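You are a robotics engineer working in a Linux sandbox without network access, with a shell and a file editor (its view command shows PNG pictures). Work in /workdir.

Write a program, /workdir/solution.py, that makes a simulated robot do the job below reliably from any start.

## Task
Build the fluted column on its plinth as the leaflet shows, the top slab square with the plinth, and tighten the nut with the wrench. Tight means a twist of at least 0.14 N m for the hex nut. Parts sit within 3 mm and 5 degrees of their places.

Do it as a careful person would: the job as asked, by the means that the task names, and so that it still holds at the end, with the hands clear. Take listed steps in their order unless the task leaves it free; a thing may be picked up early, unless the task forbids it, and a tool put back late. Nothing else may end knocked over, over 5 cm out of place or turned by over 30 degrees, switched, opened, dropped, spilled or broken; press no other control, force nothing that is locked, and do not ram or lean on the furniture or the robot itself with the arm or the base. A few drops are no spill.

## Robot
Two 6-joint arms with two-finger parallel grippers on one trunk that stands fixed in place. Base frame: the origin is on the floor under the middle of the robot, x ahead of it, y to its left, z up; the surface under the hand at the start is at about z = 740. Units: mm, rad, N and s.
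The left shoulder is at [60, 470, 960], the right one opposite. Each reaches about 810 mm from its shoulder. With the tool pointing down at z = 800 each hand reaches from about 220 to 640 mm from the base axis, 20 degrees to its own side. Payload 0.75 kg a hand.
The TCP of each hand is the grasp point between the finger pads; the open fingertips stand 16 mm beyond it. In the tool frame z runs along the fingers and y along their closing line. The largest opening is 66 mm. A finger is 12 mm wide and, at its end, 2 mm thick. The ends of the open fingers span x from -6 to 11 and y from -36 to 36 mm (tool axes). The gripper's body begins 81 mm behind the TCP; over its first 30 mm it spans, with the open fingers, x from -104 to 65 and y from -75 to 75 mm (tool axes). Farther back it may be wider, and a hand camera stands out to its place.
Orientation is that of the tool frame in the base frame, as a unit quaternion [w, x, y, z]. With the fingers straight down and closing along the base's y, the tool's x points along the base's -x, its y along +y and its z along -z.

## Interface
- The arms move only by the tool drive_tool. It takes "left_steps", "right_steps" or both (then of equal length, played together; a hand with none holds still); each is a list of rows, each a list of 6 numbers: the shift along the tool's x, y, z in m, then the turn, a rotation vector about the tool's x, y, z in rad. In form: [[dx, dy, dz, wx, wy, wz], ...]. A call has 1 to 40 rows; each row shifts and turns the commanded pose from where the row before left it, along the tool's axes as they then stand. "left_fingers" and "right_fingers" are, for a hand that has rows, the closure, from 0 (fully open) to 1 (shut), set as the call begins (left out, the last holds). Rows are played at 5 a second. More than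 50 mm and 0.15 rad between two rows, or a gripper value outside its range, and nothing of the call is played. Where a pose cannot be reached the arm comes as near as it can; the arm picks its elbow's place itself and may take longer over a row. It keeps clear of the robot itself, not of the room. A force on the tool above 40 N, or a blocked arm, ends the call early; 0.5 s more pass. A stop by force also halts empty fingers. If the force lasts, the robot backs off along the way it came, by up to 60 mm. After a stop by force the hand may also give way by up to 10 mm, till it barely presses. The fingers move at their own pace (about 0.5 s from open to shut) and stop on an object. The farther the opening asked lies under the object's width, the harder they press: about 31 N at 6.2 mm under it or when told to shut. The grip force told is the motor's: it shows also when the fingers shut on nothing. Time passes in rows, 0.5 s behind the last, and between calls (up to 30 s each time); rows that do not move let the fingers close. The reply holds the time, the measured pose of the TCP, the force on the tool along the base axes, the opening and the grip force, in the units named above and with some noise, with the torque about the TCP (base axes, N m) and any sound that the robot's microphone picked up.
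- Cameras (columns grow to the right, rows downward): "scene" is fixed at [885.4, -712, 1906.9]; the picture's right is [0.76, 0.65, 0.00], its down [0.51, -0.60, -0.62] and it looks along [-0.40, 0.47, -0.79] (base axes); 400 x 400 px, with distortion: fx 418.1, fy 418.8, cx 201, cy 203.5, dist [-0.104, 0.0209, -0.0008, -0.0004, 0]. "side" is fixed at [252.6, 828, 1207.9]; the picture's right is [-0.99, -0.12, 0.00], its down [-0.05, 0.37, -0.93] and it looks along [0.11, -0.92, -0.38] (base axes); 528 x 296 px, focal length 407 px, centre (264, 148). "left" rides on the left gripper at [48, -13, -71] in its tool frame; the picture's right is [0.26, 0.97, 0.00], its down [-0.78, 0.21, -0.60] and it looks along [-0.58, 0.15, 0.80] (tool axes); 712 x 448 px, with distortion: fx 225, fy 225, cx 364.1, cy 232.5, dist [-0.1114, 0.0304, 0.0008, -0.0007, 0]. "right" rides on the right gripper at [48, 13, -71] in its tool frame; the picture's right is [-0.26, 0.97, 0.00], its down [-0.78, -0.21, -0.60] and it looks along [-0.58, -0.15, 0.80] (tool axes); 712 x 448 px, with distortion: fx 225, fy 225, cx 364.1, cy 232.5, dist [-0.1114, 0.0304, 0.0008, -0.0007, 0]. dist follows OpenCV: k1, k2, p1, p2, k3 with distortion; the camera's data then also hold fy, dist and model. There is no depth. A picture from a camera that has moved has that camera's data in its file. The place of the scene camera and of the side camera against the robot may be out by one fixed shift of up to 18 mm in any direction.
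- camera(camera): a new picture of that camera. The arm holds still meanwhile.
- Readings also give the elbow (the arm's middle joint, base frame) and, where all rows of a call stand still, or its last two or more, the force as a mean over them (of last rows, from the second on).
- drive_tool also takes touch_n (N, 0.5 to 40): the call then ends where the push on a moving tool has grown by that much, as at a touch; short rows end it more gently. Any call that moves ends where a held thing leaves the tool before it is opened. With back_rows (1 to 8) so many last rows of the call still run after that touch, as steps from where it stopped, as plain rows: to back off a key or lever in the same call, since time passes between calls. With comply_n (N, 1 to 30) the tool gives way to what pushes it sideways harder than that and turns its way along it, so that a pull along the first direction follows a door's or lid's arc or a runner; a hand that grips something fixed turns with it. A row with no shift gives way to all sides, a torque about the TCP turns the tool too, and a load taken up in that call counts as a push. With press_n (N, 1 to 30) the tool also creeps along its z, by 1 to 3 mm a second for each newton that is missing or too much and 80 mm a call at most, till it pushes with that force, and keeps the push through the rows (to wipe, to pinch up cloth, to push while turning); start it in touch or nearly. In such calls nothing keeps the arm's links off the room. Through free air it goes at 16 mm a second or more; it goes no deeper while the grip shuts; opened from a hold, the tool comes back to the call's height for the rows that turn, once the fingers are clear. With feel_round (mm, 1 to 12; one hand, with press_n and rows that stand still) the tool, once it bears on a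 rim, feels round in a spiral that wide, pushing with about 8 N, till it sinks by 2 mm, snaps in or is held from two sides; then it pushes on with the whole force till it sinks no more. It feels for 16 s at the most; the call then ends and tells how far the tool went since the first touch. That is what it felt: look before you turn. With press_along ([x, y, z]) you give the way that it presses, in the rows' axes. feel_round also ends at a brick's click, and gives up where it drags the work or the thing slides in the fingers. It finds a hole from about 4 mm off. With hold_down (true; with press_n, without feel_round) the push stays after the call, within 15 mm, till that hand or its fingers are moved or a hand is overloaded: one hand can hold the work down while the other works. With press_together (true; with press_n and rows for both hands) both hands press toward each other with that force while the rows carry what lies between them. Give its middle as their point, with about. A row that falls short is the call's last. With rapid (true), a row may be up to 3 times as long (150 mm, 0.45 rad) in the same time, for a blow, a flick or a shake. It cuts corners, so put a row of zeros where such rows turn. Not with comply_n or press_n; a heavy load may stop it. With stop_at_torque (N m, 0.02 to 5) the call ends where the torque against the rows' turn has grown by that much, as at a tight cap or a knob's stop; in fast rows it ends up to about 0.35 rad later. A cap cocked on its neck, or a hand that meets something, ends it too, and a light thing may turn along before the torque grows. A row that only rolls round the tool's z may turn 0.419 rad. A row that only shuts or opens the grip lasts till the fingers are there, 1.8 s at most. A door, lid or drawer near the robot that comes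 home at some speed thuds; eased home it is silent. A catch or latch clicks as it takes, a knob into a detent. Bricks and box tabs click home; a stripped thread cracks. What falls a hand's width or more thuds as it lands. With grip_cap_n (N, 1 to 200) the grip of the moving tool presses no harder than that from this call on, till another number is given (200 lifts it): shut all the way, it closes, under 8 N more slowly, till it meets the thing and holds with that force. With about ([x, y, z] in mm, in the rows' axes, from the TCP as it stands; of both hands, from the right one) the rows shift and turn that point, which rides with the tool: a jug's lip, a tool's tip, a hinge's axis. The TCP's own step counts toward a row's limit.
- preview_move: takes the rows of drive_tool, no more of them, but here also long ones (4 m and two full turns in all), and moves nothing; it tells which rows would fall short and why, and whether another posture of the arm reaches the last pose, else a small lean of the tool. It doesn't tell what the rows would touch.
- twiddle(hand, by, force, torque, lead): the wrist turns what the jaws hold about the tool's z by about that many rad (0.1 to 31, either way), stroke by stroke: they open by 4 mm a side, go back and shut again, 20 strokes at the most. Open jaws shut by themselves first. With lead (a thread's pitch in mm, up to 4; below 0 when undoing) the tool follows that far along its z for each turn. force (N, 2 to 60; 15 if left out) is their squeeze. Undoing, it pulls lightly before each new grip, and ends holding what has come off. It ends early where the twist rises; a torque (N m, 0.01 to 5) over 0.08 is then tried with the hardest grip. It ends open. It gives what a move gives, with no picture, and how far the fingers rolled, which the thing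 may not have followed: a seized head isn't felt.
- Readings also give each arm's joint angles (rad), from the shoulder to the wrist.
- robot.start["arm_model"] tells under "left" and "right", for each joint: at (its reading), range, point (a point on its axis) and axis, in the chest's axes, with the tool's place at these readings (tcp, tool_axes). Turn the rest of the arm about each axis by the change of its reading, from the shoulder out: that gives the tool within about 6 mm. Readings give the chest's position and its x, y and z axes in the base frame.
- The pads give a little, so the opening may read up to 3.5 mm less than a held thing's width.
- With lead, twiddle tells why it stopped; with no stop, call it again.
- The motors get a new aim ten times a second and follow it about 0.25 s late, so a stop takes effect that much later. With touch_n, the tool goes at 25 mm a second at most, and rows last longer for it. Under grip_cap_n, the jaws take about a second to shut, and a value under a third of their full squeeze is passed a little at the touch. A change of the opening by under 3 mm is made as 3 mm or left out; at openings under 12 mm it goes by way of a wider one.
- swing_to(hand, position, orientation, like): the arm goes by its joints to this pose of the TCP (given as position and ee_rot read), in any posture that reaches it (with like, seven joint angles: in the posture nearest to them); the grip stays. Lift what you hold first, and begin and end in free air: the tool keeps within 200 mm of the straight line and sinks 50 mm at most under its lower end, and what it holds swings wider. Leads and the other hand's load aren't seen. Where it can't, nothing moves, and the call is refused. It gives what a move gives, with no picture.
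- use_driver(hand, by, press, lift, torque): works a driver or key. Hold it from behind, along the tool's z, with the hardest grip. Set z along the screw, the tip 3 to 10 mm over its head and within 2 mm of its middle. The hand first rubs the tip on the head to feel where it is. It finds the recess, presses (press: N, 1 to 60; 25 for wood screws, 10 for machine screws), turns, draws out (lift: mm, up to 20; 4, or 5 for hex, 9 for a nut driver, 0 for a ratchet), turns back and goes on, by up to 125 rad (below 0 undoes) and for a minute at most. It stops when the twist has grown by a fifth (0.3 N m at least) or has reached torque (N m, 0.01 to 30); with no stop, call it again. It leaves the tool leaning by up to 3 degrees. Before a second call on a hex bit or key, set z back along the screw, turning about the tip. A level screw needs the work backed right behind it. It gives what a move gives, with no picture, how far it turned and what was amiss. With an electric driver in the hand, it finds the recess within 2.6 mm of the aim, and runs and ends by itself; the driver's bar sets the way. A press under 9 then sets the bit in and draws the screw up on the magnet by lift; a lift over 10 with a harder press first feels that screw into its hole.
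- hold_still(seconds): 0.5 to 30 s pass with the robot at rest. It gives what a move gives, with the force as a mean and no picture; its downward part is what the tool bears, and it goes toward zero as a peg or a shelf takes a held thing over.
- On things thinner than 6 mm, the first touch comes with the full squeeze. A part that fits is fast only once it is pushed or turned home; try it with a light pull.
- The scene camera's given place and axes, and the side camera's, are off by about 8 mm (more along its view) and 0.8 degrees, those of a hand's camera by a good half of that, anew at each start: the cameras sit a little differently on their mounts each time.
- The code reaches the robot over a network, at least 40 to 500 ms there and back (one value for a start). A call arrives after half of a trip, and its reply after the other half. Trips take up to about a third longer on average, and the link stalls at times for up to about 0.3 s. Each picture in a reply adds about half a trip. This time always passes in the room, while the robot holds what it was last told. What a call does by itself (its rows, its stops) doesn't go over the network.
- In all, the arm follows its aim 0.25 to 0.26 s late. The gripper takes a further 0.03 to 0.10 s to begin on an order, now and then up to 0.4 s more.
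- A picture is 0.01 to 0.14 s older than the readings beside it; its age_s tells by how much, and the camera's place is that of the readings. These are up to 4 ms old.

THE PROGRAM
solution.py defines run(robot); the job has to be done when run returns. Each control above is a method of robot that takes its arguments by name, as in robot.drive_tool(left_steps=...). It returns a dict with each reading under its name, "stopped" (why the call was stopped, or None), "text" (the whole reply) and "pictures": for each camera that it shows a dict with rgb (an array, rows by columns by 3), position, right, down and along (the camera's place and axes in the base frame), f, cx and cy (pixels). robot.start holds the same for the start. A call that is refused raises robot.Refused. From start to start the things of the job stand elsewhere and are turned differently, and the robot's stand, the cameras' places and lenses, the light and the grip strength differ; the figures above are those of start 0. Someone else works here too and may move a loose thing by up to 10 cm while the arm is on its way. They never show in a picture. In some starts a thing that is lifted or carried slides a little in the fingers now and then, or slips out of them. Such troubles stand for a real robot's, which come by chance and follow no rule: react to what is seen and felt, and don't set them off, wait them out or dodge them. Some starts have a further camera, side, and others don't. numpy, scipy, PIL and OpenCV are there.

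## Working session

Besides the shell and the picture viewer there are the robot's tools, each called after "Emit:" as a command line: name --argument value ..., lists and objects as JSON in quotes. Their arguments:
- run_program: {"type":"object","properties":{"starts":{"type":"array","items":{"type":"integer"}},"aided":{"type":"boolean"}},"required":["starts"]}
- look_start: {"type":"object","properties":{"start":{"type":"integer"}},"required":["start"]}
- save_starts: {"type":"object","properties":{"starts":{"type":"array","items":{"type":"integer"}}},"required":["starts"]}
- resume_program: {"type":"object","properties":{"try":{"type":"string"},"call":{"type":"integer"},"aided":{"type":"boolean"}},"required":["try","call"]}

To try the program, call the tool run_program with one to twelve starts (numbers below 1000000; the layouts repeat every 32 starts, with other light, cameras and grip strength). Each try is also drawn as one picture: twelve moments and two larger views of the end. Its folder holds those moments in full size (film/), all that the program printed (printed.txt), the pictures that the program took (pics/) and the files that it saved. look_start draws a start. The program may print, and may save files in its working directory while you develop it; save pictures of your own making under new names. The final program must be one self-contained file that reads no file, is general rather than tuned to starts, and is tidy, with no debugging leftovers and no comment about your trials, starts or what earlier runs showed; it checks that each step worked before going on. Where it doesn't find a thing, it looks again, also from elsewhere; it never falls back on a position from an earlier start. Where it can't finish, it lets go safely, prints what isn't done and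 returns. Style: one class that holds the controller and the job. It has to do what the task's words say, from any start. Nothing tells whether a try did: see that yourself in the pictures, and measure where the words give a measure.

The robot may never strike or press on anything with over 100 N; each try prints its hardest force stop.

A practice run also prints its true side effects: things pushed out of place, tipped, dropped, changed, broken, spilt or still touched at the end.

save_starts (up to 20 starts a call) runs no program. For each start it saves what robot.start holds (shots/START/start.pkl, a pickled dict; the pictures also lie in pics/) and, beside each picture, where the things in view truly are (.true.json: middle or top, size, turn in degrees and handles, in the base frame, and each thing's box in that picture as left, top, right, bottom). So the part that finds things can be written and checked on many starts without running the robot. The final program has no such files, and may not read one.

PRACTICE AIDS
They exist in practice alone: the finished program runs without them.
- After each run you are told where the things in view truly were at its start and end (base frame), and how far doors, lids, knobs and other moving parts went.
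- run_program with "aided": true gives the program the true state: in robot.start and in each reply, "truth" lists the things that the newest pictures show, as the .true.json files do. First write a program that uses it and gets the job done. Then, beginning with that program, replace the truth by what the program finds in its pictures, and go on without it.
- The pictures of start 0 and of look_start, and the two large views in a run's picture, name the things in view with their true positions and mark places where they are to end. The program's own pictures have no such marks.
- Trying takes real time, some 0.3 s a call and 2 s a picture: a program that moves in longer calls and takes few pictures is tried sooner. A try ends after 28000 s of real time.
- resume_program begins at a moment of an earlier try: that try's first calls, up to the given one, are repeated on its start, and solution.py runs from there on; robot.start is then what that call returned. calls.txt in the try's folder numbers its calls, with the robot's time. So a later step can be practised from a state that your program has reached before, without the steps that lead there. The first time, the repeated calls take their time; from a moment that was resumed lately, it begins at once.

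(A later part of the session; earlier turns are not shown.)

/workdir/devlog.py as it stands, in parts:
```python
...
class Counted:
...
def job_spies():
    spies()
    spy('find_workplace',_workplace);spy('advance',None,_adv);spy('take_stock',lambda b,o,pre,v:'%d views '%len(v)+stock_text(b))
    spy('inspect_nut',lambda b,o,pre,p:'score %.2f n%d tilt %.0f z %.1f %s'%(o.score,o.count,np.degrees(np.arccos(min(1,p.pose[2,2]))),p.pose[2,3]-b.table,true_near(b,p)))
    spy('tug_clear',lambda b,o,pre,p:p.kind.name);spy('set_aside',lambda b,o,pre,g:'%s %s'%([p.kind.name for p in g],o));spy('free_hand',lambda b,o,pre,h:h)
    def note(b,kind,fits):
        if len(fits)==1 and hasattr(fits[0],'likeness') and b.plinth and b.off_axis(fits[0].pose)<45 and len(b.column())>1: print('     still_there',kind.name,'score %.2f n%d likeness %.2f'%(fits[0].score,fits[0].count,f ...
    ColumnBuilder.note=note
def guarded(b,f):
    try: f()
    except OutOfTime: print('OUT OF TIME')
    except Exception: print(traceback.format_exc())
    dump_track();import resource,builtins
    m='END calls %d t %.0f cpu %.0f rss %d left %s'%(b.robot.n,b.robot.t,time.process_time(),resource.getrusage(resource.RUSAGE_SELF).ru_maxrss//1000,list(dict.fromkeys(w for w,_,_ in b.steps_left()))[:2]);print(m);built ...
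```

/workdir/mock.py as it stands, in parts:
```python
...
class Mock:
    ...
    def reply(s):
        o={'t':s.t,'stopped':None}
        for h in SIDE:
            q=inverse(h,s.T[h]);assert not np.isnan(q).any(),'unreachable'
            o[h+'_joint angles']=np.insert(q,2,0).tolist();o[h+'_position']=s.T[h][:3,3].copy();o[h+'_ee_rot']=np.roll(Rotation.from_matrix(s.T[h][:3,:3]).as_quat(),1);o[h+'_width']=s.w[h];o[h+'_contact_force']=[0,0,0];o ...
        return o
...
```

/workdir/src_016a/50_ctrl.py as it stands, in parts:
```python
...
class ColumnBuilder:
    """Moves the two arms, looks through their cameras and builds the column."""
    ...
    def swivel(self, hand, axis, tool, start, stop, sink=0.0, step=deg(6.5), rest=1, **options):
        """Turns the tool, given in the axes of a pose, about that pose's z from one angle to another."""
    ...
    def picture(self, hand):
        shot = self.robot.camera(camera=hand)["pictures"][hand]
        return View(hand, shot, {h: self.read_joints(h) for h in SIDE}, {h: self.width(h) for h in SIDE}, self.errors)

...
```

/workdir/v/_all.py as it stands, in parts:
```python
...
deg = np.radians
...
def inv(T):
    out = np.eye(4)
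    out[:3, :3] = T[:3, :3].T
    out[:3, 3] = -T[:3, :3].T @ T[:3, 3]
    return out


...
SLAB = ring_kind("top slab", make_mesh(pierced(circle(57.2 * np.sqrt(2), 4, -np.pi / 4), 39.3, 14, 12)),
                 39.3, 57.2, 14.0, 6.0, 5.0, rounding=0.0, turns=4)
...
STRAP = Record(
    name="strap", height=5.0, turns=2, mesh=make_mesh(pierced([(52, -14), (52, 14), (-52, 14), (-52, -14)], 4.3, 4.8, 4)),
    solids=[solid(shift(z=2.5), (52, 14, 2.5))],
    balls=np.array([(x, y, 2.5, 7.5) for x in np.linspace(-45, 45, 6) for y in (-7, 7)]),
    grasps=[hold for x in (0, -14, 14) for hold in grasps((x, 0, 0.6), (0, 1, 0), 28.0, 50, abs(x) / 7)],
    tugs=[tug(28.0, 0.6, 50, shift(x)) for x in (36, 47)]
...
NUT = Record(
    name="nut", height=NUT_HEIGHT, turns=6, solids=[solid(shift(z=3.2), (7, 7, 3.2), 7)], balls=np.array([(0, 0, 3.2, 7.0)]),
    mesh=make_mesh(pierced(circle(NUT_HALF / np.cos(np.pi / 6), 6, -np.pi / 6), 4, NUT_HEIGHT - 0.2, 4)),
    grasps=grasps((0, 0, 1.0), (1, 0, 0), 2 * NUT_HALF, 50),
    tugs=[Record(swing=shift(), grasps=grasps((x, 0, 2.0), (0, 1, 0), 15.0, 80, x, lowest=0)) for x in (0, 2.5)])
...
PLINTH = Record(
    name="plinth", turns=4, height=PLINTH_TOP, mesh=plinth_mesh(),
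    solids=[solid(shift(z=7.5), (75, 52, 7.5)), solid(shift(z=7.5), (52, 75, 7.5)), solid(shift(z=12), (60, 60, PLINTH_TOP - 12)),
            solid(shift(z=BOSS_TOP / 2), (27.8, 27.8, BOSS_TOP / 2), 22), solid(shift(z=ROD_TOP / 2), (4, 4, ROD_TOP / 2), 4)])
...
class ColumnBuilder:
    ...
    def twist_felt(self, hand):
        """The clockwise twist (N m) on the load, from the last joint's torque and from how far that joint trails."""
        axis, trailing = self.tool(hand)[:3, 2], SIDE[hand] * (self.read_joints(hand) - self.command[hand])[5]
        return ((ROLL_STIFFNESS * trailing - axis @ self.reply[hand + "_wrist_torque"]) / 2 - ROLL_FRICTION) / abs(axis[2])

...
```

```bash
cd /workdir && cat devlog.py wd.py; (python3 t65.py 0 1 2 3 4 5 6 7 8 9 10 12 13 14 15 > o1.txt 2>&1 &) ; (python3 t65.py 16 17 18 19 20 21 22 23 24 25 26 27 28 29 30 31 > o2.txt 2>&1 &)
```

```text
import pickle,time,traceback
np.set_printoptions(precision=2,suppress=True,linewidth=170)
class OutOfTime(BaseException): pass
class Counted:
    cap=1e9
    def __init__(s,robot,n=0): s._r=robot;s.n=n;s.start=robot.start;s.Refused=robot.Refused;s.truth=robot.start.get('truth');s.t=robot.start.get('t',0);s.seen={t['name']:t for t in s.truth or []}
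    def __getattr__(s,k):
        f=getattr(s._r,k)
        def g(**a):
            if s.t>s.cap: raise OutOfTime()
            s.n+=1;o=f(**a);s.t=o.get('t',s.t)
            if o.get('stopped') or any('out of reach' in k or 'fall short' in k for k in o): print('   !! call',s.n,k,o.get('stopped'),[k_+': '+str(o[k_])[:150] for k_ in o if 'reach' in k_ or 'short' in k_])
            for k_ in o:
                if 'sound' in k_ or 'heard' in k_: print('   ~~ call',s.n,k_,o[k_])
            if 'truth' in o and o.get('pictures'):
                s.truth=o['truth']
                for t in s.truth: s.seen[t['name']]=t
            return o
        return g
def pack(views): return [{k:x for k,x in v.__dict__.items() if k not in('tones','clear')} for v in views]

import glob
KIND={'fluted stave':STAVE,'base ring':BASE_RING,'thin neck ring':NECK_RING,'flared ring':FLARED_RING,'square top slab':SLAB,'steel strap':STRAP,'hex nut':NUT,'spanner':SPANNER,'column plinth':PLINTH}
LEAF={0:(607,-260,-7),4:(740,-200,0),38:(700,-275,1),45:(660,-85,5),52:(620,-270,3),63:(700,-140,-3)}
def truth_pose(t):
    k=KIND[t['name']];T=shift(*t['centre'][:2],t['foot_top_z'][0])@rot_z(deg(t['yaw']))
    if k is PLINTH: T=T@rot_z(np.pi/2)
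    if k is SPANNER: T=T@shift(76.5,2,1)@rot_z(deg(13.8))
    if k is STAVE and t['tilt']>45: T=shift(*t['centre'])@rot_z(deg(t['yaw']))@rot_y(-np.pi/2)@shift(z=-81)
    return T
def fixtures_for(P,leaf=None):
    x,y,a=leaf or (P[0,3]+200,P[1,3]-220,0)
    return [Part(BOARD,P@shift(-155,30)),Part(RACK,P@shift(-30,240)),Part(LEAFLET,shift(x,y,P[2,3])@rot_z(deg(a))@shift(97))]
KINDS={k.name:k for k in [*KIND.values(),BOARD,RACK,LEAFLET]};KINDS['unseen']=UNSEEN;UNSEEN.name='unseen'
class _P(pickle.Pickler):
    def persistent_id(s,o): return o.name if isinstance(o,Record) and any(o is k for k in KINDS.values()) else None
class _U(pickle.Unpickler):
    def persistent_load(s,n): return KINDS[n]
def _mk(cls,d):
    o=cls.__new__(cls);o.__dict__.update(d);return o
def save(b,name=None,**extra):
    d={k:v for k,v in b.__dict__.items() if k not in('robot','reply','parts','held','plinth','lost','fixtures','survey') and not callable(v)}
    for k in 'parts','lost','fixtures': d['_'+k]=[dict(p.__dict__) for p in getattr(b,k)]
    d['_held']={h:b.parts.index(p) if p else None for h,p in b.held.items()};d['_stand']=dict(STAND)
    d['_survey']=b.survey and dict(b.survey.__dict__,views=[],layers={},inland=b.survey.inland.astype(np.float16))
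    d['_reply']={k:v for k,v in b.reply.items() if k!='pictures'};d['_n']=b.robot.n;d['_extra']=extra
    _P(open(name or 'ck_%d.pkl'%b.robot.n,'wb')).dump(d)
def load(robot,path):
    d=_U(open(path,'rb')).load();n=d.pop('_n');r=Counted(robot,n) if robot else None;b=ColumnBuilder.__new__(ColumnBuilder);b.robot=r
    for k in 'parts','lost','fixtures': setattr(b,k,[_mk(Part,p) for p in d.pop('_'+k)])
    b.held={h:None if i is None else b.parts[i] for h,i in d.pop('_held').items()};STAND.update(d.pop('_stand'))
    S=d.pop('_survey');b.survey=S and _mk(Survey,dict(S,inland=S['inland'].astype(float)))
    b.plinth=next((p for p in b.parts if p.kind is PLINTH),None);b.reply=d.pop('_reply');b.extra=d.pop('_extra');b.__dict__.update(d);return b
def six(T): return pose_twist(T)*[1,1,1,57.3,57.3,57.3]
def spy(name,after=None,before=None):
    f=getattr(ColumnBuilder,name)
    def g(b,*a,**k):
        pre=before(b,*a,**k) if before else None
        o=f(b,*a,**k)
        if after:
            m=after(b,o,pre,*a,**k)
            if m is not None: print('%4d %5.0fs %-7s'%(b.robot.n,b.robot.t,name),m,flush=True)
        return o
    setattr(ColumnBuilder,name,g)
SHOTS=[]
def _shot(b,o,pre,*a,**k):
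    SHOTS.append(dict(n=b.robot.n,local=b.local,view={k:x for k,x in o.__dict__.items() if k not in('tones','clear','rgb')},errors=b.errors,truth=b.robot.truth,
                      parts=[(p.kind.name,p.pose,p.in_hand,[h for h in SIDE if b.held[h] is p],p.fitted) for p in b.parts]))
def true_near(b,part):
    c=apply(inv(b.G)@part.pose,part.kind.mesh.middle);L=[t for t in b.robot.truth or [] if KIND.get(t['name']) is part.kind]
    if not L: return ''
    t=min(L,key=lambda t:np.linalg.norm(t['centre']-c));return 'TRUE c%s yaw %s tilt %s'%(np.array(t['centre'])-c,t['yaw'],t['tilt'])
TRACK=[]
def _pl_before(b,hand,commands,rest=0,**k): return b.read_joints(hand),b.command[hand].copy(),b.robot.t
def _pl_after(b,o,pre,hand,commands,rest=0,**k):
    TRACK.append(dict(n=b.robot.n,hand=hand,q0=pre[0],c0=pre[1],t0=pre[2],t=b.robot.t,commands=np.array(commands),rest=rest,q=b.read_joints(hand),ok=o,opt=k,aim=b.__dict__.get('_aim'),held=b.held[hand] and b.held[hand].kind.name,F=b.reply[hand+'_contact_force'],M=b.reply[hand+'_wrist_torque'],w=b.width(hand)));b._aim=None
def _tr_before(b,hand,path,*a,**k): b._aim=path[-1]-b.errors[hand][:6]
def dump_track(): pickle.dump(TRACK,open('track.pkl','wb'));pickle.dump(SHOTS,open('shots.pkl','wb'))
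def to_file():
    import builtins
    f=open('log.txt','w');globals()['print']=lambda *a,**k:builtins.print(*a,file=f,flush=True)
def spies():
    to_file()
    spy('picture',_shot);spy('play',_pl_after,_pl_before);spy('track',None,_tr_before)
    spy('take',lambda b,o,pre,p,c,**k:'%s %s w%.1f lean %.0f cost %.1f width %.1f at %s'%(p.kind.name,c.hand,c.grasp.width,np.degrees(c.grasp.lean),c.cost,b.width(c.hand),p.pose[:3,3].round()))
    spy('check',lambda b,o,pre,p,*a,**k:'%s score %.2f n%d moved %s'%(p.kind.name,o.score,o.count,six(inv(pre)@o.pose).round(1)),lambda b,p,*a,**k:p.pose)
    spy('gauge',lambda b,o,pre,h,*a,**k:'score %.2f n%d doubt %s moved %s local %s'%(o.score,o.count,o.doubt[:3].round(1),six(inv(pre)@o.pose).round(1),(apply(b.local,b.tool(h)[:3,3])-b.tool(h)[:3,3]).round(1)),lambda b,h,*a,**k:b.held[h].in_hand)
    spy('guide',lambda b,o,pre,h,P,*a,**k:'z%.1f calls %d off %s F%s'%(P[-1][2,3]-b.plinth.pose[2,3],b.robot.n-pre,(-o*[1,1,1,57.3,57.3,57.3]).round(1),np.round(b.reply[h+'_contact_force'])),lambda b,*a,**k:b.robot.n)
    spy('spot_nut',lambda b,o,pre,p,v:'z%.2f behind %.0f %s'%(p.pose[2,3]-b.plinth.pose[2,3]-STRAP_TOP,np.degrees(o),tr(b,NUT)))
    spy('twist_felt',lambda b,o,pre,h:'%.2f turned %.0f off %s w%.1f'%(o,np.degrees(b.turned),six(inv(b.on_plinth(STRAP_TOP))@b.load_pose(h)).round(1),b.width(h)))
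    spy('plan_strokes',lambda b,o,pre,p:'%s lean %.0f sweep %.0f cost %.1f'%(o.hand,np.degrees(o.grasp.lean),np.degrees(o.sweep),o.cost))
    spy('let_go',lambda b,o,pre,h,P,*a:'off %s %s'%(six(inv(P)@pre.pose).round(1),true_rel(b,pre)),lambda b,h,*a:b.held[h])
def true_rel(b,part):
    c=apply(inv(b.G)@part.pose,part.kind.mesh.middle);L=[t for t in b.robot.truth or [] if KIND.get(t['name']) is part.kind]
    if not L: return ''
    t=min(L,key=lambda t:np.linalg.norm(t['centre']-c));P=apply(inv(b.G),b.plinth.pose[:3,3]);d=np.array(t['centre'])-P.round()
    return 'TRUE %s r%.1f az%.0f yaw %s tilt %s'%(d,np.hypot(*d[:2]),np.degrees(np.arctan2(d[1],d[0])),t['yaw'],t['tilt'])

def tr(b,kind):
    L=[t for t in b.robot.truth or [] if KIND.get(t['name']) is kind]
    if not L: return 'unseen'
    t=L[0];P=apply(inv(b.G),b.plinth.pose[:3,3]).round();return 'T%s y%s t%s'%(np.array(t['centre'])-P,t['yaw'],t['tilt'])
def fm(b,h,A):
    F=np.array(b.reply.get(h+'_mean force',b.reply[h+'_contact_force']),float);M=np.array(b.reply[h+'_wrist_torque'],float);r=(b.tool(h)[:3,3]-A[:3,3])/1000
    return 'F%s tz%.2f w%.1f g%.1f'%(F.round(0),(M+np.cross(r,F))[2],b.width(h),b.reply[h+'_finger_force'])

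def stock_text(b):
    out=[]
    for p in b.loose():
        c=apply(p.pose,p.kind.mesh.middle);out.append('%s%s%s'%(p.kind.name[:6],c.round().astype(int).tolist(),'' if is_level(p.pose) else '/'))
    return 'fitted %d missing %s | %s'%(len(b.column()),[k.name for k in KIND.values() if b.missing(k)],' '.join(out))
def _workplace(b,o,pre):
    t=b.robot.seen.get('column plinth');b.G=np.eye(4)
    if t: b.G=b.plinth.pose@inv(min(alike(PLINTH,truth_pose(t)),key=lambda T:abs(heading(T))))
    return 'plinth %s G %s fixtures %s'%(b.plinth.pose[:3,3].round(1),(b.plinth.pose[:3,3]-apply(inv(b.G),b.plinth.pose[:3,3])).round(1),[(f.kind.name,f.pose[:2,3].round().tolist()) for f in b.fixtures])
def _adv(b):
    save(b);dump_track();print('---- %4d %5.0fs cpu %.0f  next: %s%s'%(b.robot.n,b.robot.t,time.process_time(),[w for w,_,_ in b.steps_left()][:1],' (in doubt)'*b.in_doubt))
def job_spies():
    spies()
    spy('find_workplace',_workplace);spy('advance',None,_adv);spy('take_stock',lambda b,o,pre,v:'%d views '%len(v)+stock_text(b))
    spy('inspect_nut',lambda b,o,pre,p:'score %.2f n%d tilt %.0f z %.1f %s'%(o.score,o.count,np.degrees(np.arccos(min(1,p.pose[2,2]))),p.pose[2,3]-b.table,true_near(b,p)))
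    spy('tug_clear',lambda b,o,pre,p:p.kind.name);spy('set_aside',lambda b,o,pre,g:'%s %s'%([p.kind.name for p in g],o));spy('free_hand',lambda b,o,pre,h:h)
    def note(b,kind,fits):
        if len(fits)==1 and hasattr(fits[0],'likeness') and b.plinth and b.off_axis(fits[0].pose)<45 and len(b.column())>1: print('     still_there',kind.name,'score %.2f n%d likeness %.2f'%(fits[0].score,fits[0].count,fits[0].likeness))
    ColumnBuilder.note=note
def guarded(b,f):
    try: f()
    except OutOfTime: print('OUT OF TIME')
    except Exception: print(traceback.format_exc())
    dump_track();import resource,builtins
    m='END calls %d t %.0f cpu %.0f rss %d left %s'%(b.robot.n,b.robot.t,time.process_time(),resource.getrusage(resource.RUSAGE_SELF).ru_maxrss//1000,list(dict.fromkeys(w for w,_,_ in b.steps_left()))[:2]);print(m);builtins.print(m)
import threading as _th, os as _os, sys as _sys, time as _tm, faulthandler as _fh
def _watch(limit=WD_LIMIT):
    _tm.sleep(limit); print('WATCHDOG', flush=True); _fh.dump_traceback(_sys.__stderr__); _os._exit(3)
_th.Thread(target=_watch, daemon=True).start()
```

```bash
cd /workdir && grep -h "^END" runs/015*/log.txt; for d in runs/015_*; do echo $d $(ls $d/pics | wc -l); done; cat o1.txt o2.txt | cut -c1-330
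```

```text
END calls 851 t 1421 cpu 66 rss 334 left []
END calls 942 t 1708 cpu 221 rss 384 left ['fit the stave', 'fit the neck ring']
END calls 800 t 1198 cpu 89 rss 344 left ['fit the neck ring', 'fit the flared ring']
END calls 969 t 1545 cpu 62 rss 344 left []
END calls 423 t 736 cpu 31 rss 325 left ['fit the stave', 'fit the neck ring']
END calls 664 t 1166 cpu 139 rss 350 left ['fit the stave', 'fit the neck ring']
END calls 973 t 1905 cpu 96 rss 340 left ['fit the flared ring', 'fit the top slab']
END calls 665 t 1127 cpu 77 rss 345 left ['fit the neck ring', 'fit the flared ring']
END calls 870 t 1532 cpu 227 rss 412 left ['fit the stave', 'fit the neck ring']
END calls 431 t 619 cpu 32 rss 328 left ['fit the stave', 'fit the neck ring']
END calls 919 t 1900 cpu 74 rss 397 left []
END calls 337 t 523 cpu 29 rss 327 left ['fit the stave', 'fit the neck ring']
runs/015_start101 350
runs/015_start102 454
runs/015_start104 388
runs/015_start109 356
runs/015_start113 166
runs/015_start115 316
runs/015_start116 444
runs/015_start124 336
runs/015_start96 462
runs/015_start97 180
runs/015_start98 352
runs/015_start99 146
0 [414.  -7.] BRr-30(4.8) lA-30(2.6) lA-30(2.6) lA-20(2.7) lA-20(2.7) rA-50(4.6) lA-40(5.5) lA-60(7.1) *lB-50(10.8) rA-20(2.8) | NRr-20(3.4) FRr-20(2.8) SLr-30(2.8) STl-50(3.0) NUr-20(6.5) sweep 120 lean -40 SPl-10(3.4) [The column is built and its nut is tight.] calls 339 t 597 cpu 18
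16 [465.  40.] BRr-30(5.1) lA-30(2.4) lA-20(2.7) lA-20(2.7) lA-20(3.1) rA-40(3.8) lA-40(4.1) lA-50(4.5) lB-30(8.2) | NRr-40(3.8) FRr-40(3.6) SLr-40(3.3) STr-50(3.4) NUl-30(3.8) sweep 120 lean -40 SPl-10(3.7) [The column is built and its nut is tight.] calls 320 t 563 cpu 17
```

```bash
cd /workdir && for d in runs/015_*; do echo $d $(ls -tr $d/ck_*.pkl | head -1 | xargs stat -c %y | cut -c12-19) $(ls -t $d/ck_*.pkl | head -1 | xargs stat -c %y | cut -c12-19) $(stat -c %y $d/log.txt| cut -c12-19); done; for d in runs/014_*; do echo $d $(grep -h "^END" $d/log.txt) $(ls $d/pics | wc -l) $(ls -tr $d/*.pkl | head -1 | xargs stat -c %y | cut -c12-19) $(stat -c %y $d/log.txt| cut -c12-19); done
```

```text
runs/015_start101 16:11:28 17:05:42 17:09:52
runs/015_start102 16:12:38 17:02:09 17:06:24
runs/015_start104 16:12:42 16:49:32 16:52:46
runs/015_start109 16:13:52 17:11:59 17:16:12
runs/015_start113 16:11:36 16:36:02 16:37:51
runs/015_start115 16:13:51 16:45:06 16:49:42
runs/015_start116 16:12:27 17:05:52 17:08:14
runs/015_start124 16:13:39 16:46:20 16:49:30
runs/015_start96 16:13:53 16:58:10 17:02:21
runs/015_start97 16:11:34 16:34:11 16:35:35
runs/015_start98 16:12:44 17:13:42 17:22:20
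runs/015_start99 16:11:27 16:29:56 16:31:19
runs/014_start65 54 15:24:36 15:25:42
runs/014_start71 54 15:23:18 15:24:17
runs/014_start72 54 15:23:51 15:24:50
runs/014_start73 54 15:24:36 15:25:42
runs/014_start75 54 15:24:11 15:25:14
runs/014_start79 54 15:23:08 15:24:06
runs/014_start81 54 15:24:39 15:25:44
runs/014_start83 54 15:23:16 15:24:21
runs/014_start84 54 15:24:29 15:25:53
runs/014_start86 48 15:23:58 15:24:25
runs/014_start92 54 15:23:51 15:24:47
runs/014_start93 54 15:23:18 15:24:20
```

```bash
cd /workdir && cat > x16.py <<'E'
OVER=(465,40)

def overtighten(b):
    """goes on pulling to learn where the thread gives"""
    pull=ColumnBuilder.pull_spanner
    def state(b,hand):
        b.picture(hand);print('   OVER turned %.0f'%np.degrees(b.turned),'slab',tr(b,SLAB),'strap',tr(b,STRAP),'nut',tr(b,NUT),'plinth',tr(b,PLINTH))
    def more(b,hand,axis,start,stop):
        if not b.__dict__.get('over'): start=pull(b,hand,axis,start,stop)
        if b.tight or b.__dict__.get('over'):
            print('OVER from here');tool=inv(b.held[hand].in_hand);b.tight=False;b.over=True;state(b,hand)
            for k in range(30):
                if start-deg(5)<stop-0.01: return start
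                b.swivel(hand,b.local@axis,tool,start,start-deg(5),step=deg(2),rest=2);start-=deg(5);b.turned+=deg(5)
                heard='crack' in b.reply['text'];twist=b.twist_felt(hand)
                if k%3==2 or heard: state(b,hand)
                if heard: print('CRACK',b.reply['text'][-300:])
                if heard or twist>0.9 or b.turned>deg(200): break
            b.tight=True
        return start
    ColumnBuilder.pull_spanner=more
def run(robot):
    r=Counted(robot);r.cap=2200;b=ColumnBuilder(r);b.G=np.eye(4);job_spies();print(os.getcwd())
    if any(abs(t['centre'][0]-OVER[0])+abs(t['centre'][1]-OVER[1])<2 for t in r.truth or [] if t['name']=='column plinth'): overtighten(b)
    guarded(b,b.build)
E
cat src/50_ctrl.py
```

```text
# ---------------------------------------------------------------- the controller and the job

class Trouble(Exception):
    """A step that did not work out."""


class Part:
    """A thing of the job: where it is, or how it sits in a hand; fitted is its place in the column, once it is there."""

    def __init__(self, kind, pose):
        self.kind, self.pose, self.in_hand, self.fitted = kind, pose, None, None


STILL, ROW_UNITS = [0.0] * 6, np.array([1000, 1000, 1000, 1, 1, 1])
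LIFT, TAKE_PLAY, PUT_PLAY = 25.0, 6.5, 2.5
SEEN = 0.35
MOST_STEPS, MOST_SETBACKS = 45, 6
SPOTS = np.array([(x, y) for x in range(230, 760, 45) for y in range(-600, 601, 45)], float)
AWKWARD, LIGHT_GRIP, NUT_CLEAR = 6.0, 5.0, 28.0
ROLL_STIFFNESS, ROLL_FRICTION = 10.4, 0.03
# The twist aimed at, and the least turn from finger-tight after which it is believed.
TIGHT, TIGHT_TURN = 0.21, deg(68)
# Stages of slipping a ring over the tenons: the arc of their rim that it covers (degrees from the fingers), and which way
# and how far (mm) it is pushed meanwhile.  Rolling passes one side at a time; the slab has no room to tilt enough for that.
ROLLING = [(105, 255, 180, 7), (90, 270, 180, 6), (90, 270, 55, 3), (45, 270, 50, 3), (45, 270, -50, 3), (45, 315, -50, 3), (45, 315, 0, 3)]
STRAIGHT = [(110, 250, 180, 3), (90, 270, 180, 1.5), (48, 312, 0, 0.6)]
SMALLEST_STEP = deg([0.10, 0.06, 0.14, 0.3, 0.25, 0.3])
MOST_LAG = deg([0.3, 0.7, 0.7, 0.6, 0.6, 0.6])
LANDING_SPREAD = deg([0.06, 0.04, 0.08, 0.18, 0.15, 0.15])
# Poses of the left hand, mirrored for the right: x, y, z, the way it leans, how far, and its roll (degrees).
PARK = (300, 400, 1100, -15, 15, 0)
SURVEY = [(260, 570, 1050, -75, 35, 75), (460, 520, 1110, 120, 0, 135), (370, 440, 1070, 90, 15, -180),
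          (520, 80, 1080, -90, 50, 0), (260, 160, 1080, -15, 55, 180), (250, 70, 1060, -15, 5, 15),
          (620, 220, 1070, -45, 30, 180), (580, 480, 1080, -60, 30, -135), (550, 480, 1080, -75, 65, 180),
          (390, 350, 1110, -30, 40, 180)]


def posture(hand, x, y, z, way, lean, roll):
    s = SIDE[hand]
    return inverse(hand, shift(x, y * s, z) @ rot_z(deg(way) * s) @ rot_y(-deg(lean)) @ rot_z(deg(roll) * s) @ DOWN)


def alike(kind, pose):
    return [pose @ rot_z(2 * np.pi * k / kind.turns) for k in range(kind.turns)]


def twins(kind, pose):
    """The poses that look much like this one from above."""
    middle = shift(*kind.mesh.middle)
    flips = [np.eye(4)] + [rot_z(np.pi)] * (kind.turns == 1)
    if kind is STAVE and abs(pose[2, 2]) < 0.7:
        flips += [rot_x(np.pi), rot_y(np.pi)]
    return [pose @ middle @ flip @ inv(middle) for flip in flips]


def propped(kind, pose):
    """The twins of a level pose; for a stave also poses with one end up, in which its outline may lie elsewhere along it."""
    poses = twins(kind, pose)
    if kind is STAVE:
        poses += [twin @ shift(z=along) @ rot_y(0.18 * np.sign(-twin[2, 0])) for twin in poses for along in (-30, 0, 30)]
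    return poses


def dipped(kind, start, stop, toward=0, push=0, steepest=15):
    """A top ring's pose from the middle of the tenons' tops, tilted so that it covers their rim between two angles (degrees)."""
    low, hinge = rot_z(deg(start + stop) / 2 - np.pi), -kind.inner * np.cos(deg(stop - start) / 2)
    room = TENON_TOP - SEATS[kind.name][0][2, 3] - 2
    tilt = min(deg(steepest), np.arcsin(room / max(kind.outer + hinge, room)))
    return shift(*circle(push, 1, deg(toward))[0]) @ low @ shift(hinge) @ rot_y(-tilt) @ shift(-hinge) @ inv(low)


def rows_along(start, poses):
    """Rows through these poses, and where they end.  The robot reads four decimals, so each row mends the last."""
    rows = []
    for T in poses:
        rows.append(np.round(pose_twist(inv(start) @ T) / ROW_UNITS, 4).tolist())
        start = start @ twist_pose(rows[-1] * ROW_UNITS)
    return rows, start


class ColumnBuilder:
    """Moves the two arms, looks through their cameras and builds the column."""

    def __init__(self, robot):
        self.robot = robot
        self.reply = robot.start
        self.rng = np.random.default_rng(0)
        self.errors = {hand: np.zeros(len(ERROR_PRIOR)) for hand in SIDE}
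        STAND.update(NOMINAL)
        self.command = {hand: self.read_joints(hand) for hand in SIDE}
        self.aim = {hand: forward(hand, self.command[hand]) for hand in SIDE}
        self.adrift = {hand: True for hand in SIDE}
        self.lag = {hand: np.zeros((2, 6)) for hand in SIDE}
        self.rising = {hand: np.zeros(6, bool) for hand in SIDE}
        self.held = {hand: None for hand in SIDE}
        self.trail = {hand: [] for hand in SIDE}
        self.setbacks, self.calibrated, self.in_doubt = 0, False, True
        self.parts, self.lost, self.fixtures, self.table = [], [], [Part(UNSEEN, np.eye(4))], TABLE
        self.survey = self.plinth = self.spanner_home = None
        self.local = np.eye(4)
        self.snug, self.turned, self.tight = False, 0.0, False

    # ------------------------------------------------------------ readings

    def read_joints(self, hand):
        """The motors' angles, from the joint readings and the finer reading of the tool's pose."""
        q = np.delete(np.array(self.reply[hand + "_joint angles"], float), 2)
        w, x, y, z = self.reply[hand + "_ee_rot"]
        T = forward(hand, q, NOMINAL[hand])
        miss = np.r_[self.reply[hand + "_position"] - T[:3, 3],
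                     (Rotation.from_quat([x, y, z, w]) * Rotation.from_matrix(T[:3, :3].T)).as_rotvec()]
        weight = np.array([10, 10, 10, 1500, 1500, 1500.0])
        J = jacobian(hand, q) * weight[:, None]
        return q + np.linalg.solve(J.T @ J + 1200.0 ** 2 * np.eye(6), J.T @ (miss * weight))

    def joints(self, hand):
        return self.read_joints(hand) + self.errors[hand][:6]

    def tool(self, hand):
        return forward(hand, self.joints(hand))

    def width(self, hand):
        return float(self.reply[hand + "_width"])

    # ------------------------------------------------------------ motion

    def rest_error(self, hand, q, rising):
        """Where a joint comes to rest against its command, after rising or falling to q."""
        forearm = np.sin(q[1] + q[2])
        lever = 0.42 * np.sin(q[1] + 0.196) + 0.3 * forearm
        down = deg([0.12, 4.83 * lever - 0.13, 0.86 * forearm, 0.27, 0.26, 0.14]) + self.lag[hand][0]
        up = deg([-0.2, 1.37 * lever - 0.48, 0.48 * forearm - 0.44, -0.21, -0.16, -0.22]) + self.lag[hand][1]
        return np.where(rising, up, down)

    def play(self, hand, commands, rest=0, **options):
        """Plays commanded joint angles, in shorter rows where they lie far apart, then so many rows of rest."""
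        poses = []
        for last, q in zip([self.command[hand], *commands], commands):
            length, angle = gap(forward(hand, last), forward(hand, q))
            count = int(max(length / 46, angle / 0.14, np.abs(q - last).max() / 0.3)) + 1
            poses += [forward(hand, step) for step in np.linspace(last, q, count + 1)[1:]]
        rows, self.aim[hand] = rows_along(self.aim[hand], poses)
        rows += [STILL] * rest
        for first in range(0, len(rows), 40):
            try:
                self.reply = self.robot.drive_tool(**{hand + "_steps": rows[first:first + 40]}, **options)
                hitch = self.reply["stopped"] or next((key for key in self.reply if "out of reach" in key), None)
            except self.robot.Refused as refusal:
                hitch = str(refusal)
            if hitch:
                self.command[hand], self.adrift[hand] = self.read_joints(hand), True
                raise Trouble(f"the {hand} arm was stopped: {hitch}")
        if len(commands):
            self.command[hand] = commands[-1]

    def commands_for(self, hand, path):
        """Commands under which the joints, with their friction, pass through these true angles."""
        commands, last, command = [], self.joints(hand), self.command[hand]
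        rising, moved = self.rising[hand].copy(), np.zeros(6, bool)
        for q in path:
            going = np.abs(q - last) > np.where(moved & (rising == (q > last)), 1e-9, SMALLEST_STEP / 2)
            rising, moved, last = np.where(going, q > last, rising), moved | going, np.where(going, q, last)
            command = np.where(going, q - self.errors[hand][:6] - self.rest_error(hand, q, rising), command)
            commands.append(np.clip(command, JOINT_LOW + 0.01, JOINT_HIGH - 0.01))
        return commands, rising, moved

    def track(self, hand, path, rest=0, learn=True, **options):
        """Moves through true joint angles, one a row, and learns how far the joints lag."""
        if self.adrift[hand]:
            self.anchor(hand)
        commands, rising, moved = self.commands_for(hand, path)
        self.rising[hand] = rising
        self.play(hand, commands, rest, **options)
        if learn:
            miss = np.clip(self.joints(hand) - path[-1], -deg(0.8), deg(0.8))
            self.lag[hand][rising.astype(int), np.arange(6)] += 0.35 * miss * moved
            self.lag[hand] = np.clip(self.lag[hand], -MOST_LAG, MOST_LAG)

    def timed(self, hand, waypoints, room):
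        """Joint angles a row apart along the waypoints: slow at each corner and where room is scarce."""
        path = []
        for a, b in zip(waypoints, waypoints[1:]):
            shares = np.linspace(0, 1, int(np.abs(b - a) @ JOINT_LEVERS / 8) + 3)
            Q = a + (b - a) * shares[:, None]
            points = body_points(hand, Q, room.balls)[0]
            stride = np.linalg.norm(np.diff(points, axis=0), axis=2).max(1)
            along = np.cumsum(stride) - stride / 2
            R = batch_frames(hand, Q)[2]
            angle = np.linalg.norm(np.diff(R, axis=0), axis=(1, 2)) / np.sqrt(2)
            speed = np.minimum(np.clip(room.clearance(Q)[1:] * 1.1, 12, 44), 5 + 3.2 * np.sqrt(np.minimum(along, stride.sum() - along)))
            clock = np.r_[0, np.cumsum(np.maximum(stride / speed, angle / 0.13) + 1e-6)]
            path += [a + (b - a) * share for share in np.interp(np.linspace(0, clock[-1], int(clock[-1]) + 2)[1:], clock, shares)]
        return path

    def standing(self, without=(), sunk=0.0):
        """The solids of everything that stands or lies about, the table and its fixtures sunk by so much."""
        return (moved([TABLE_TOP], shift(z=self.table - sunk)) + [ROBOT_STAND]
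                + [s for part in self.fixtures for s in moved(part.kind.solids, shift(z=-sunk) @ part.pose)]
                + [s for part in self.resting(without) for s in moved(part.kind.solids, part.pose)])

    def resting(self, without=()):
        return [part for part in self.parts if part not in without and part.in_hand is None]

    def room(self, hand):
        other, balls = OTHER[hand], hand_balls(hand, self.width(hand))
        solids = self.standing() + arm_solids(other, self.joints(other), self.width(other))
        load, other_load = self.held[hand], self.held[other]
        if load:
            balls = np.vstack([balls, np.c_[apply(load.in_hand, load.kind.balls[:, :3]), load.kind.balls[:, 3]]])
        if other_load:
            solids += moved(other_load.kind.solids, self.tool(other) @ other_load.in_hand)
        return Room(hand, balls, solids)

    def allowed(self, hand, path):
        """Whether the robot itself would follow these true joint angles."""
        picks = path[::-(-len(path) // 38)] + path[-1:]
        rows = rows_along(self.aim[hand], [forward(hand, q) for q in self.commands_for(hand, picks)[0]])[0]
        return "every row is in reach" in self.robot.preview_move(**{hand + "_steps": rows})

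    def travel(self, hand, goal, rest=2):
        """Goes to these true joint angles by a way that is clear of everything known."""
        if np.isnan(goal).any():
            raise Trouble(f"the {hand} arm cannot reach that far")
        for margin in 28, 36, 18, 10:
            if self.adrift[hand]:
                self.anchor(hand)
            room = self.room(hand)
            waypoints = room.path(self.joints(hand), goal, self.rng, margin)
            path = self.timed(hand, waypoints, room) if waypoints else None
            if path and self.allowed(hand, path):
                self.trail[hand] = []
                return self.track(hand, path, rest)
        raise Trouble(f"the {hand} arm found no way")

    def park(self, hand):
        if np.abs(self.joints(hand) - posture(hand, *PARK)).max() > 0.1:
            self.travel(hand, posture(hand, *PARK), rest=0)

    def slide(self, hand, *poses, speed=8.0, rest=0, **options):
        """Moves the tool straight from pose to pose, speed mm a row, and notes the way back."""
        way = [self.tool(hand)]
        self.trail[hand] = self.trail[hand] + way + list(poses[:-1])
        for T in poses:
            length, angle = gap(way[-1], T)
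            count = int(max(length / speed, angle / (0.012 * speed))) + 1
            shares = np.linspace(0, 1, count + 1)[1:]
            if count > 2:
                shares = np.r_[shares[:-1], 1 - 0.35 / count, 1]
            way += [between(way[-1], T, share) for share in shares]
        path = inverse(hand, np.array(way))
        if np.isnan(path).any() or np.abs(np.diff(path, axis=0)).max() > 1.5:
            raise Trouble(f"the {hand} arm cannot reach that far")
        self.track(hand, list(path[1:]), rest, **options)

    def withdraw(self, hand, *poses, speed=7.0, rest=0):
        """Leaves a narrow place through these poses, or else by the way that the tool came."""
        way_out = list(poses) or self.trail[hand][::-1]
        try:
            if way_out:
                self.slide(hand, *way_out, speed=speed, rest=rest)
        finally:
            self.trail[hand] = way_out[-1:]
        self.trail[hand] = []

    def swivel(self, hand, axis, tool, start, stop, sink=0.0, step=deg(6.5), rest=1, **options):
        """Turns the tool, given in the axes of a pose, about that pose's z from one angle to another."""
        count = int(abs(stop - start) / step) + 1
        shares = np.r_[np.linspace(0, 1, count + 1)[1:-1], 1 - 0.35 / count, 1]
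        path = inverse(hand, np.array([axis @ shift(z=-sink * s) @ rot_z(start + (stop - start) * s) @ tool for s in shares]))
        if np.isnan(path).any():
            raise Trouble(f"the {hand} arm cannot turn that far")
        self.track(hand, list(path), rest, learn=False, **options)

    def settle(self, hand, T, focus, allowed, tries=10, learn=True):
        """Nudges single joints until a frame on the tool is where tool pose T has it; returns what is still amiss.

        allowed: how far (mm, degrees) it may be off along and about its own axes."""
        weight = 1 / np.r_[allowed[:3], deg(allowed[3:])]
        for attempt in range(tries + 1):
            q = self.joints(hand)
            now = forward(hand, q) @ focus
            miss = pose_twist(inv(now) @ T @ focus)
            if np.linalg.norm(miss * weight) < 1.3 + 0.09 * attempt or attempt == tries:
                return miss
            J = jacobian(hand, q)
            J[:3] += np.cross(J[3:].T, now[:3, 3] - forward(hand, q)[:3, 3]).T
            J, miss = np.vstack([now[:3, :3].T @ J[:3], now[:3, :3].T @ J[3:]]) * weight[:, None], miss * weight
            choices = []
            for chosen in map(np.array, itertools.product([False, True], repeat=6)):
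                if chosen.any():
                    part = J[:, chosen]
                    step = np.zeros(6)
                    step[chosen] = np.linalg.solve(part.T @ part + 1000 * np.eye(chosen.sum()), part.T @ miss)
                    step = np.where(chosen, np.sign(step) * np.maximum(np.abs(step), SMALLEST_STEP), 0)
                    choices.append((((miss - J @ step) ** 2).sum() + ((J * LANDING_SPREAD * chosen) ** 2).sum(), step))
            self.track(hand, [q + min(choices, key=lambda choice: choice[0])[1]], 1, learn)

    def fingers(self, hand, width, rest=1, **options):
        """Opens or shuts the fingers to this width; 0 grips."""
        self.play(hand, [], rest, **{hand + "_fingers": float(np.clip(1 - width / OPEN, 0, 1))}, **options)

    def anchor(self, hand):
        """Swings to where the arm already is, which makes its command known exactly."""
        q = self.read_joints(hand)
        q = q - self.rest_error(hand, q, self.rising[hand]) / 2 - self.rest_error(hand, q, ~self.rising[hand]) / 2
        T = forward(hand, q, NOMINAL[hand])
        x, y, z, w = Rotation.from_matrix(T[:3, :3]).as_quat()
        try:
            self.reply = self.robot.swing_to(hand=hand, position=T[:3, 3].tolist(), orientation=[w, x, y, z],
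                                             like=np.insert(q, 2, 0.0).tolist())
        except self.robot.Refused:
            q = self.read_joints(hand)
        self.command[hand], self.aim[hand], self.adrift[hand] = q, forward(hand, q), False

    # ------------------------------------------------------------ looking

    def picture(self, hand):
        shot = self.robot.camera(camera=hand)["pictures"][hand]
        return View(hand, shot, {h: self.read_joints(h) for h in SIDE}, {h: self.width(h) for h in SIDE}, self.errors)

    def tour(self, scatter=0.0):
        """Pictures of the whole table from above, by each hand in turn; with scatter, from places a little off the usual ones."""
        views = []
        for hand in SIDE:
            self.park(OTHER[hand])
            for stop in SURVEY:
                q = posture(hand, *stop + scatter * self.rng.uniform(-1, 1, 6) * [30, 30, 10, 12, 5, 12])
                with suppress(Trouble):
                    self.travel(hand, q if ease(q) > 0 else posture(hand, *stop))
                    views.append(self.picture(hand))
            self.park(hand)
        return views

    def calibrate(self):
        """Lifts the hands, tours the table and works out from the pictures where the arms and cameras truly are."""
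        for hand in SIDE:
            q, rise = self.joints(hand), np.clip(1090 - self.tool(hand)[2, 3], 10, 150) / 520
            self.track(hand, list(np.linspace(q, q + np.array([0, -1.4, 0.9, 0, 0.2, 0]) * rise, 8)[1:]), learn=False)
        views = self.tour(scatter=min(self.setbacks, 1))
        errors, agreeing = calibrate_arms(views)
        if agreeing < 300:
            raise Trouble("the pictures do not tell how the arms stand")
        self.errors, self.calibrated = errors, True
        for hand in SIDE:
            STAND[hand], self.adrift[hand] = NOMINAL[hand] @ twist_pose(errors[hand][12:]), True
        for view in views:
            view.adopt(self.errors)
        return views

    def vantage(self, hand, point, distance, elevation=(20, 60), way=None, keep_off=(), unlike=()):
        """Joint angles from which this hand's camera sees the point well; None if there are none.

        way: the favoured direction from the point to the camera; unlike: eyes whose directions add little."""
        count, s = 1500, SIDE[hand]
        axes = turns(2, self.rng.uniform(0, 2 * np.pi, count)) @ turns(1, deg(90 + self.rng.uniform(*elevation, count)))
        sight = axes[:, :, 2]
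        eyes = point - sight * distance * self.rng.uniform(0.9, 1.6, (count, 1))
        poses = np.tile(np.eye(4), (count, 1, 1))
        poses[:, :3, :3] = (axes @ turns(2, self.rng.uniform(-np.pi, np.pi, count)) @ turns(1, deg(17.0) * np.ones(count))
                            @ turns(0, self.rng.uniform(-0.3, 0.3, count) + 0.08 * s))
        poses[:, :3, 3] = eyes - poses[:, :3, :3] @ MOUNT[hand][:3, 3]
        Q = inverse(hand, poses)
        spare = ease(Q)
        cost = (np.where(spare > 0.08, 0.1 / (np.abs(spare) + 0.01), np.inf) + 1.5 * np.linalg.norm(eyes - point, axis=1) / distance
                + np.nan_to_num(np.abs(Q - self.joints(hand))) @ JOINT_LEVERS / 1500)
        if way is not None:
            cost += 1.5 * (sight @ unit(way))
        for eye in unlike:
            cost += 3 * np.maximum(sight @ unit(point - eye), 0) ** 4
        best = np.argsort(cost)[:250]
        best = best[np.isfinite(cost[best])]
        if not len(best):
            return None
        room = self.room(hand)
        room.solids += list(keep_off)
        lines = point - sight[best, None] * np.linspace(24, distance * 0.8, 16)[:, None]
        cost = (cost[best] + np.where(room.clearance(Q[best], 31) > 30, 0, np.inf)
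                + 3 * (clearances(lines, 0.0, room.solids, 5).min(1) < 3))
        return Q[best[cost.argmin()]] if np.isfinite(cost.min()) else None

    def look_at(self, hand, point, distance, **wishes):
        """Takes this hand to a vantage and a picture from there; None if it finds none."""
        for attempt in range(3):
            q = self.vantage(hand, np.array(point, float), distance * 1.25 ** attempt, **wishes)
            if q is not None:
                with suppress(Trouble):
                    self.travel(hand, q)
                    return self.picture(hand)
        return None

    def look_round(self, point, distance, count, elevation):
        """So many pictures of a point from different sides, by the nearer hand as far as it can take them."""
        views = []
        for hand in sorted(SIDE, key=lambda hand: np.linalg.norm(SHOULDER[hand] - point)):
            for attempt in range(count - len(views)):
                self.park(OTHER[hand])
                views += filter(None, [self.look_at(hand, point, distance, elevation=elevation, unlike=[view.eye for view in views])])
        return views

    def blockers(self, without=()):
        return [(part.kind.mesh, part.pose) for part in self.resting(without) + self.fixtures if part.kind is not UNSEEN]
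```

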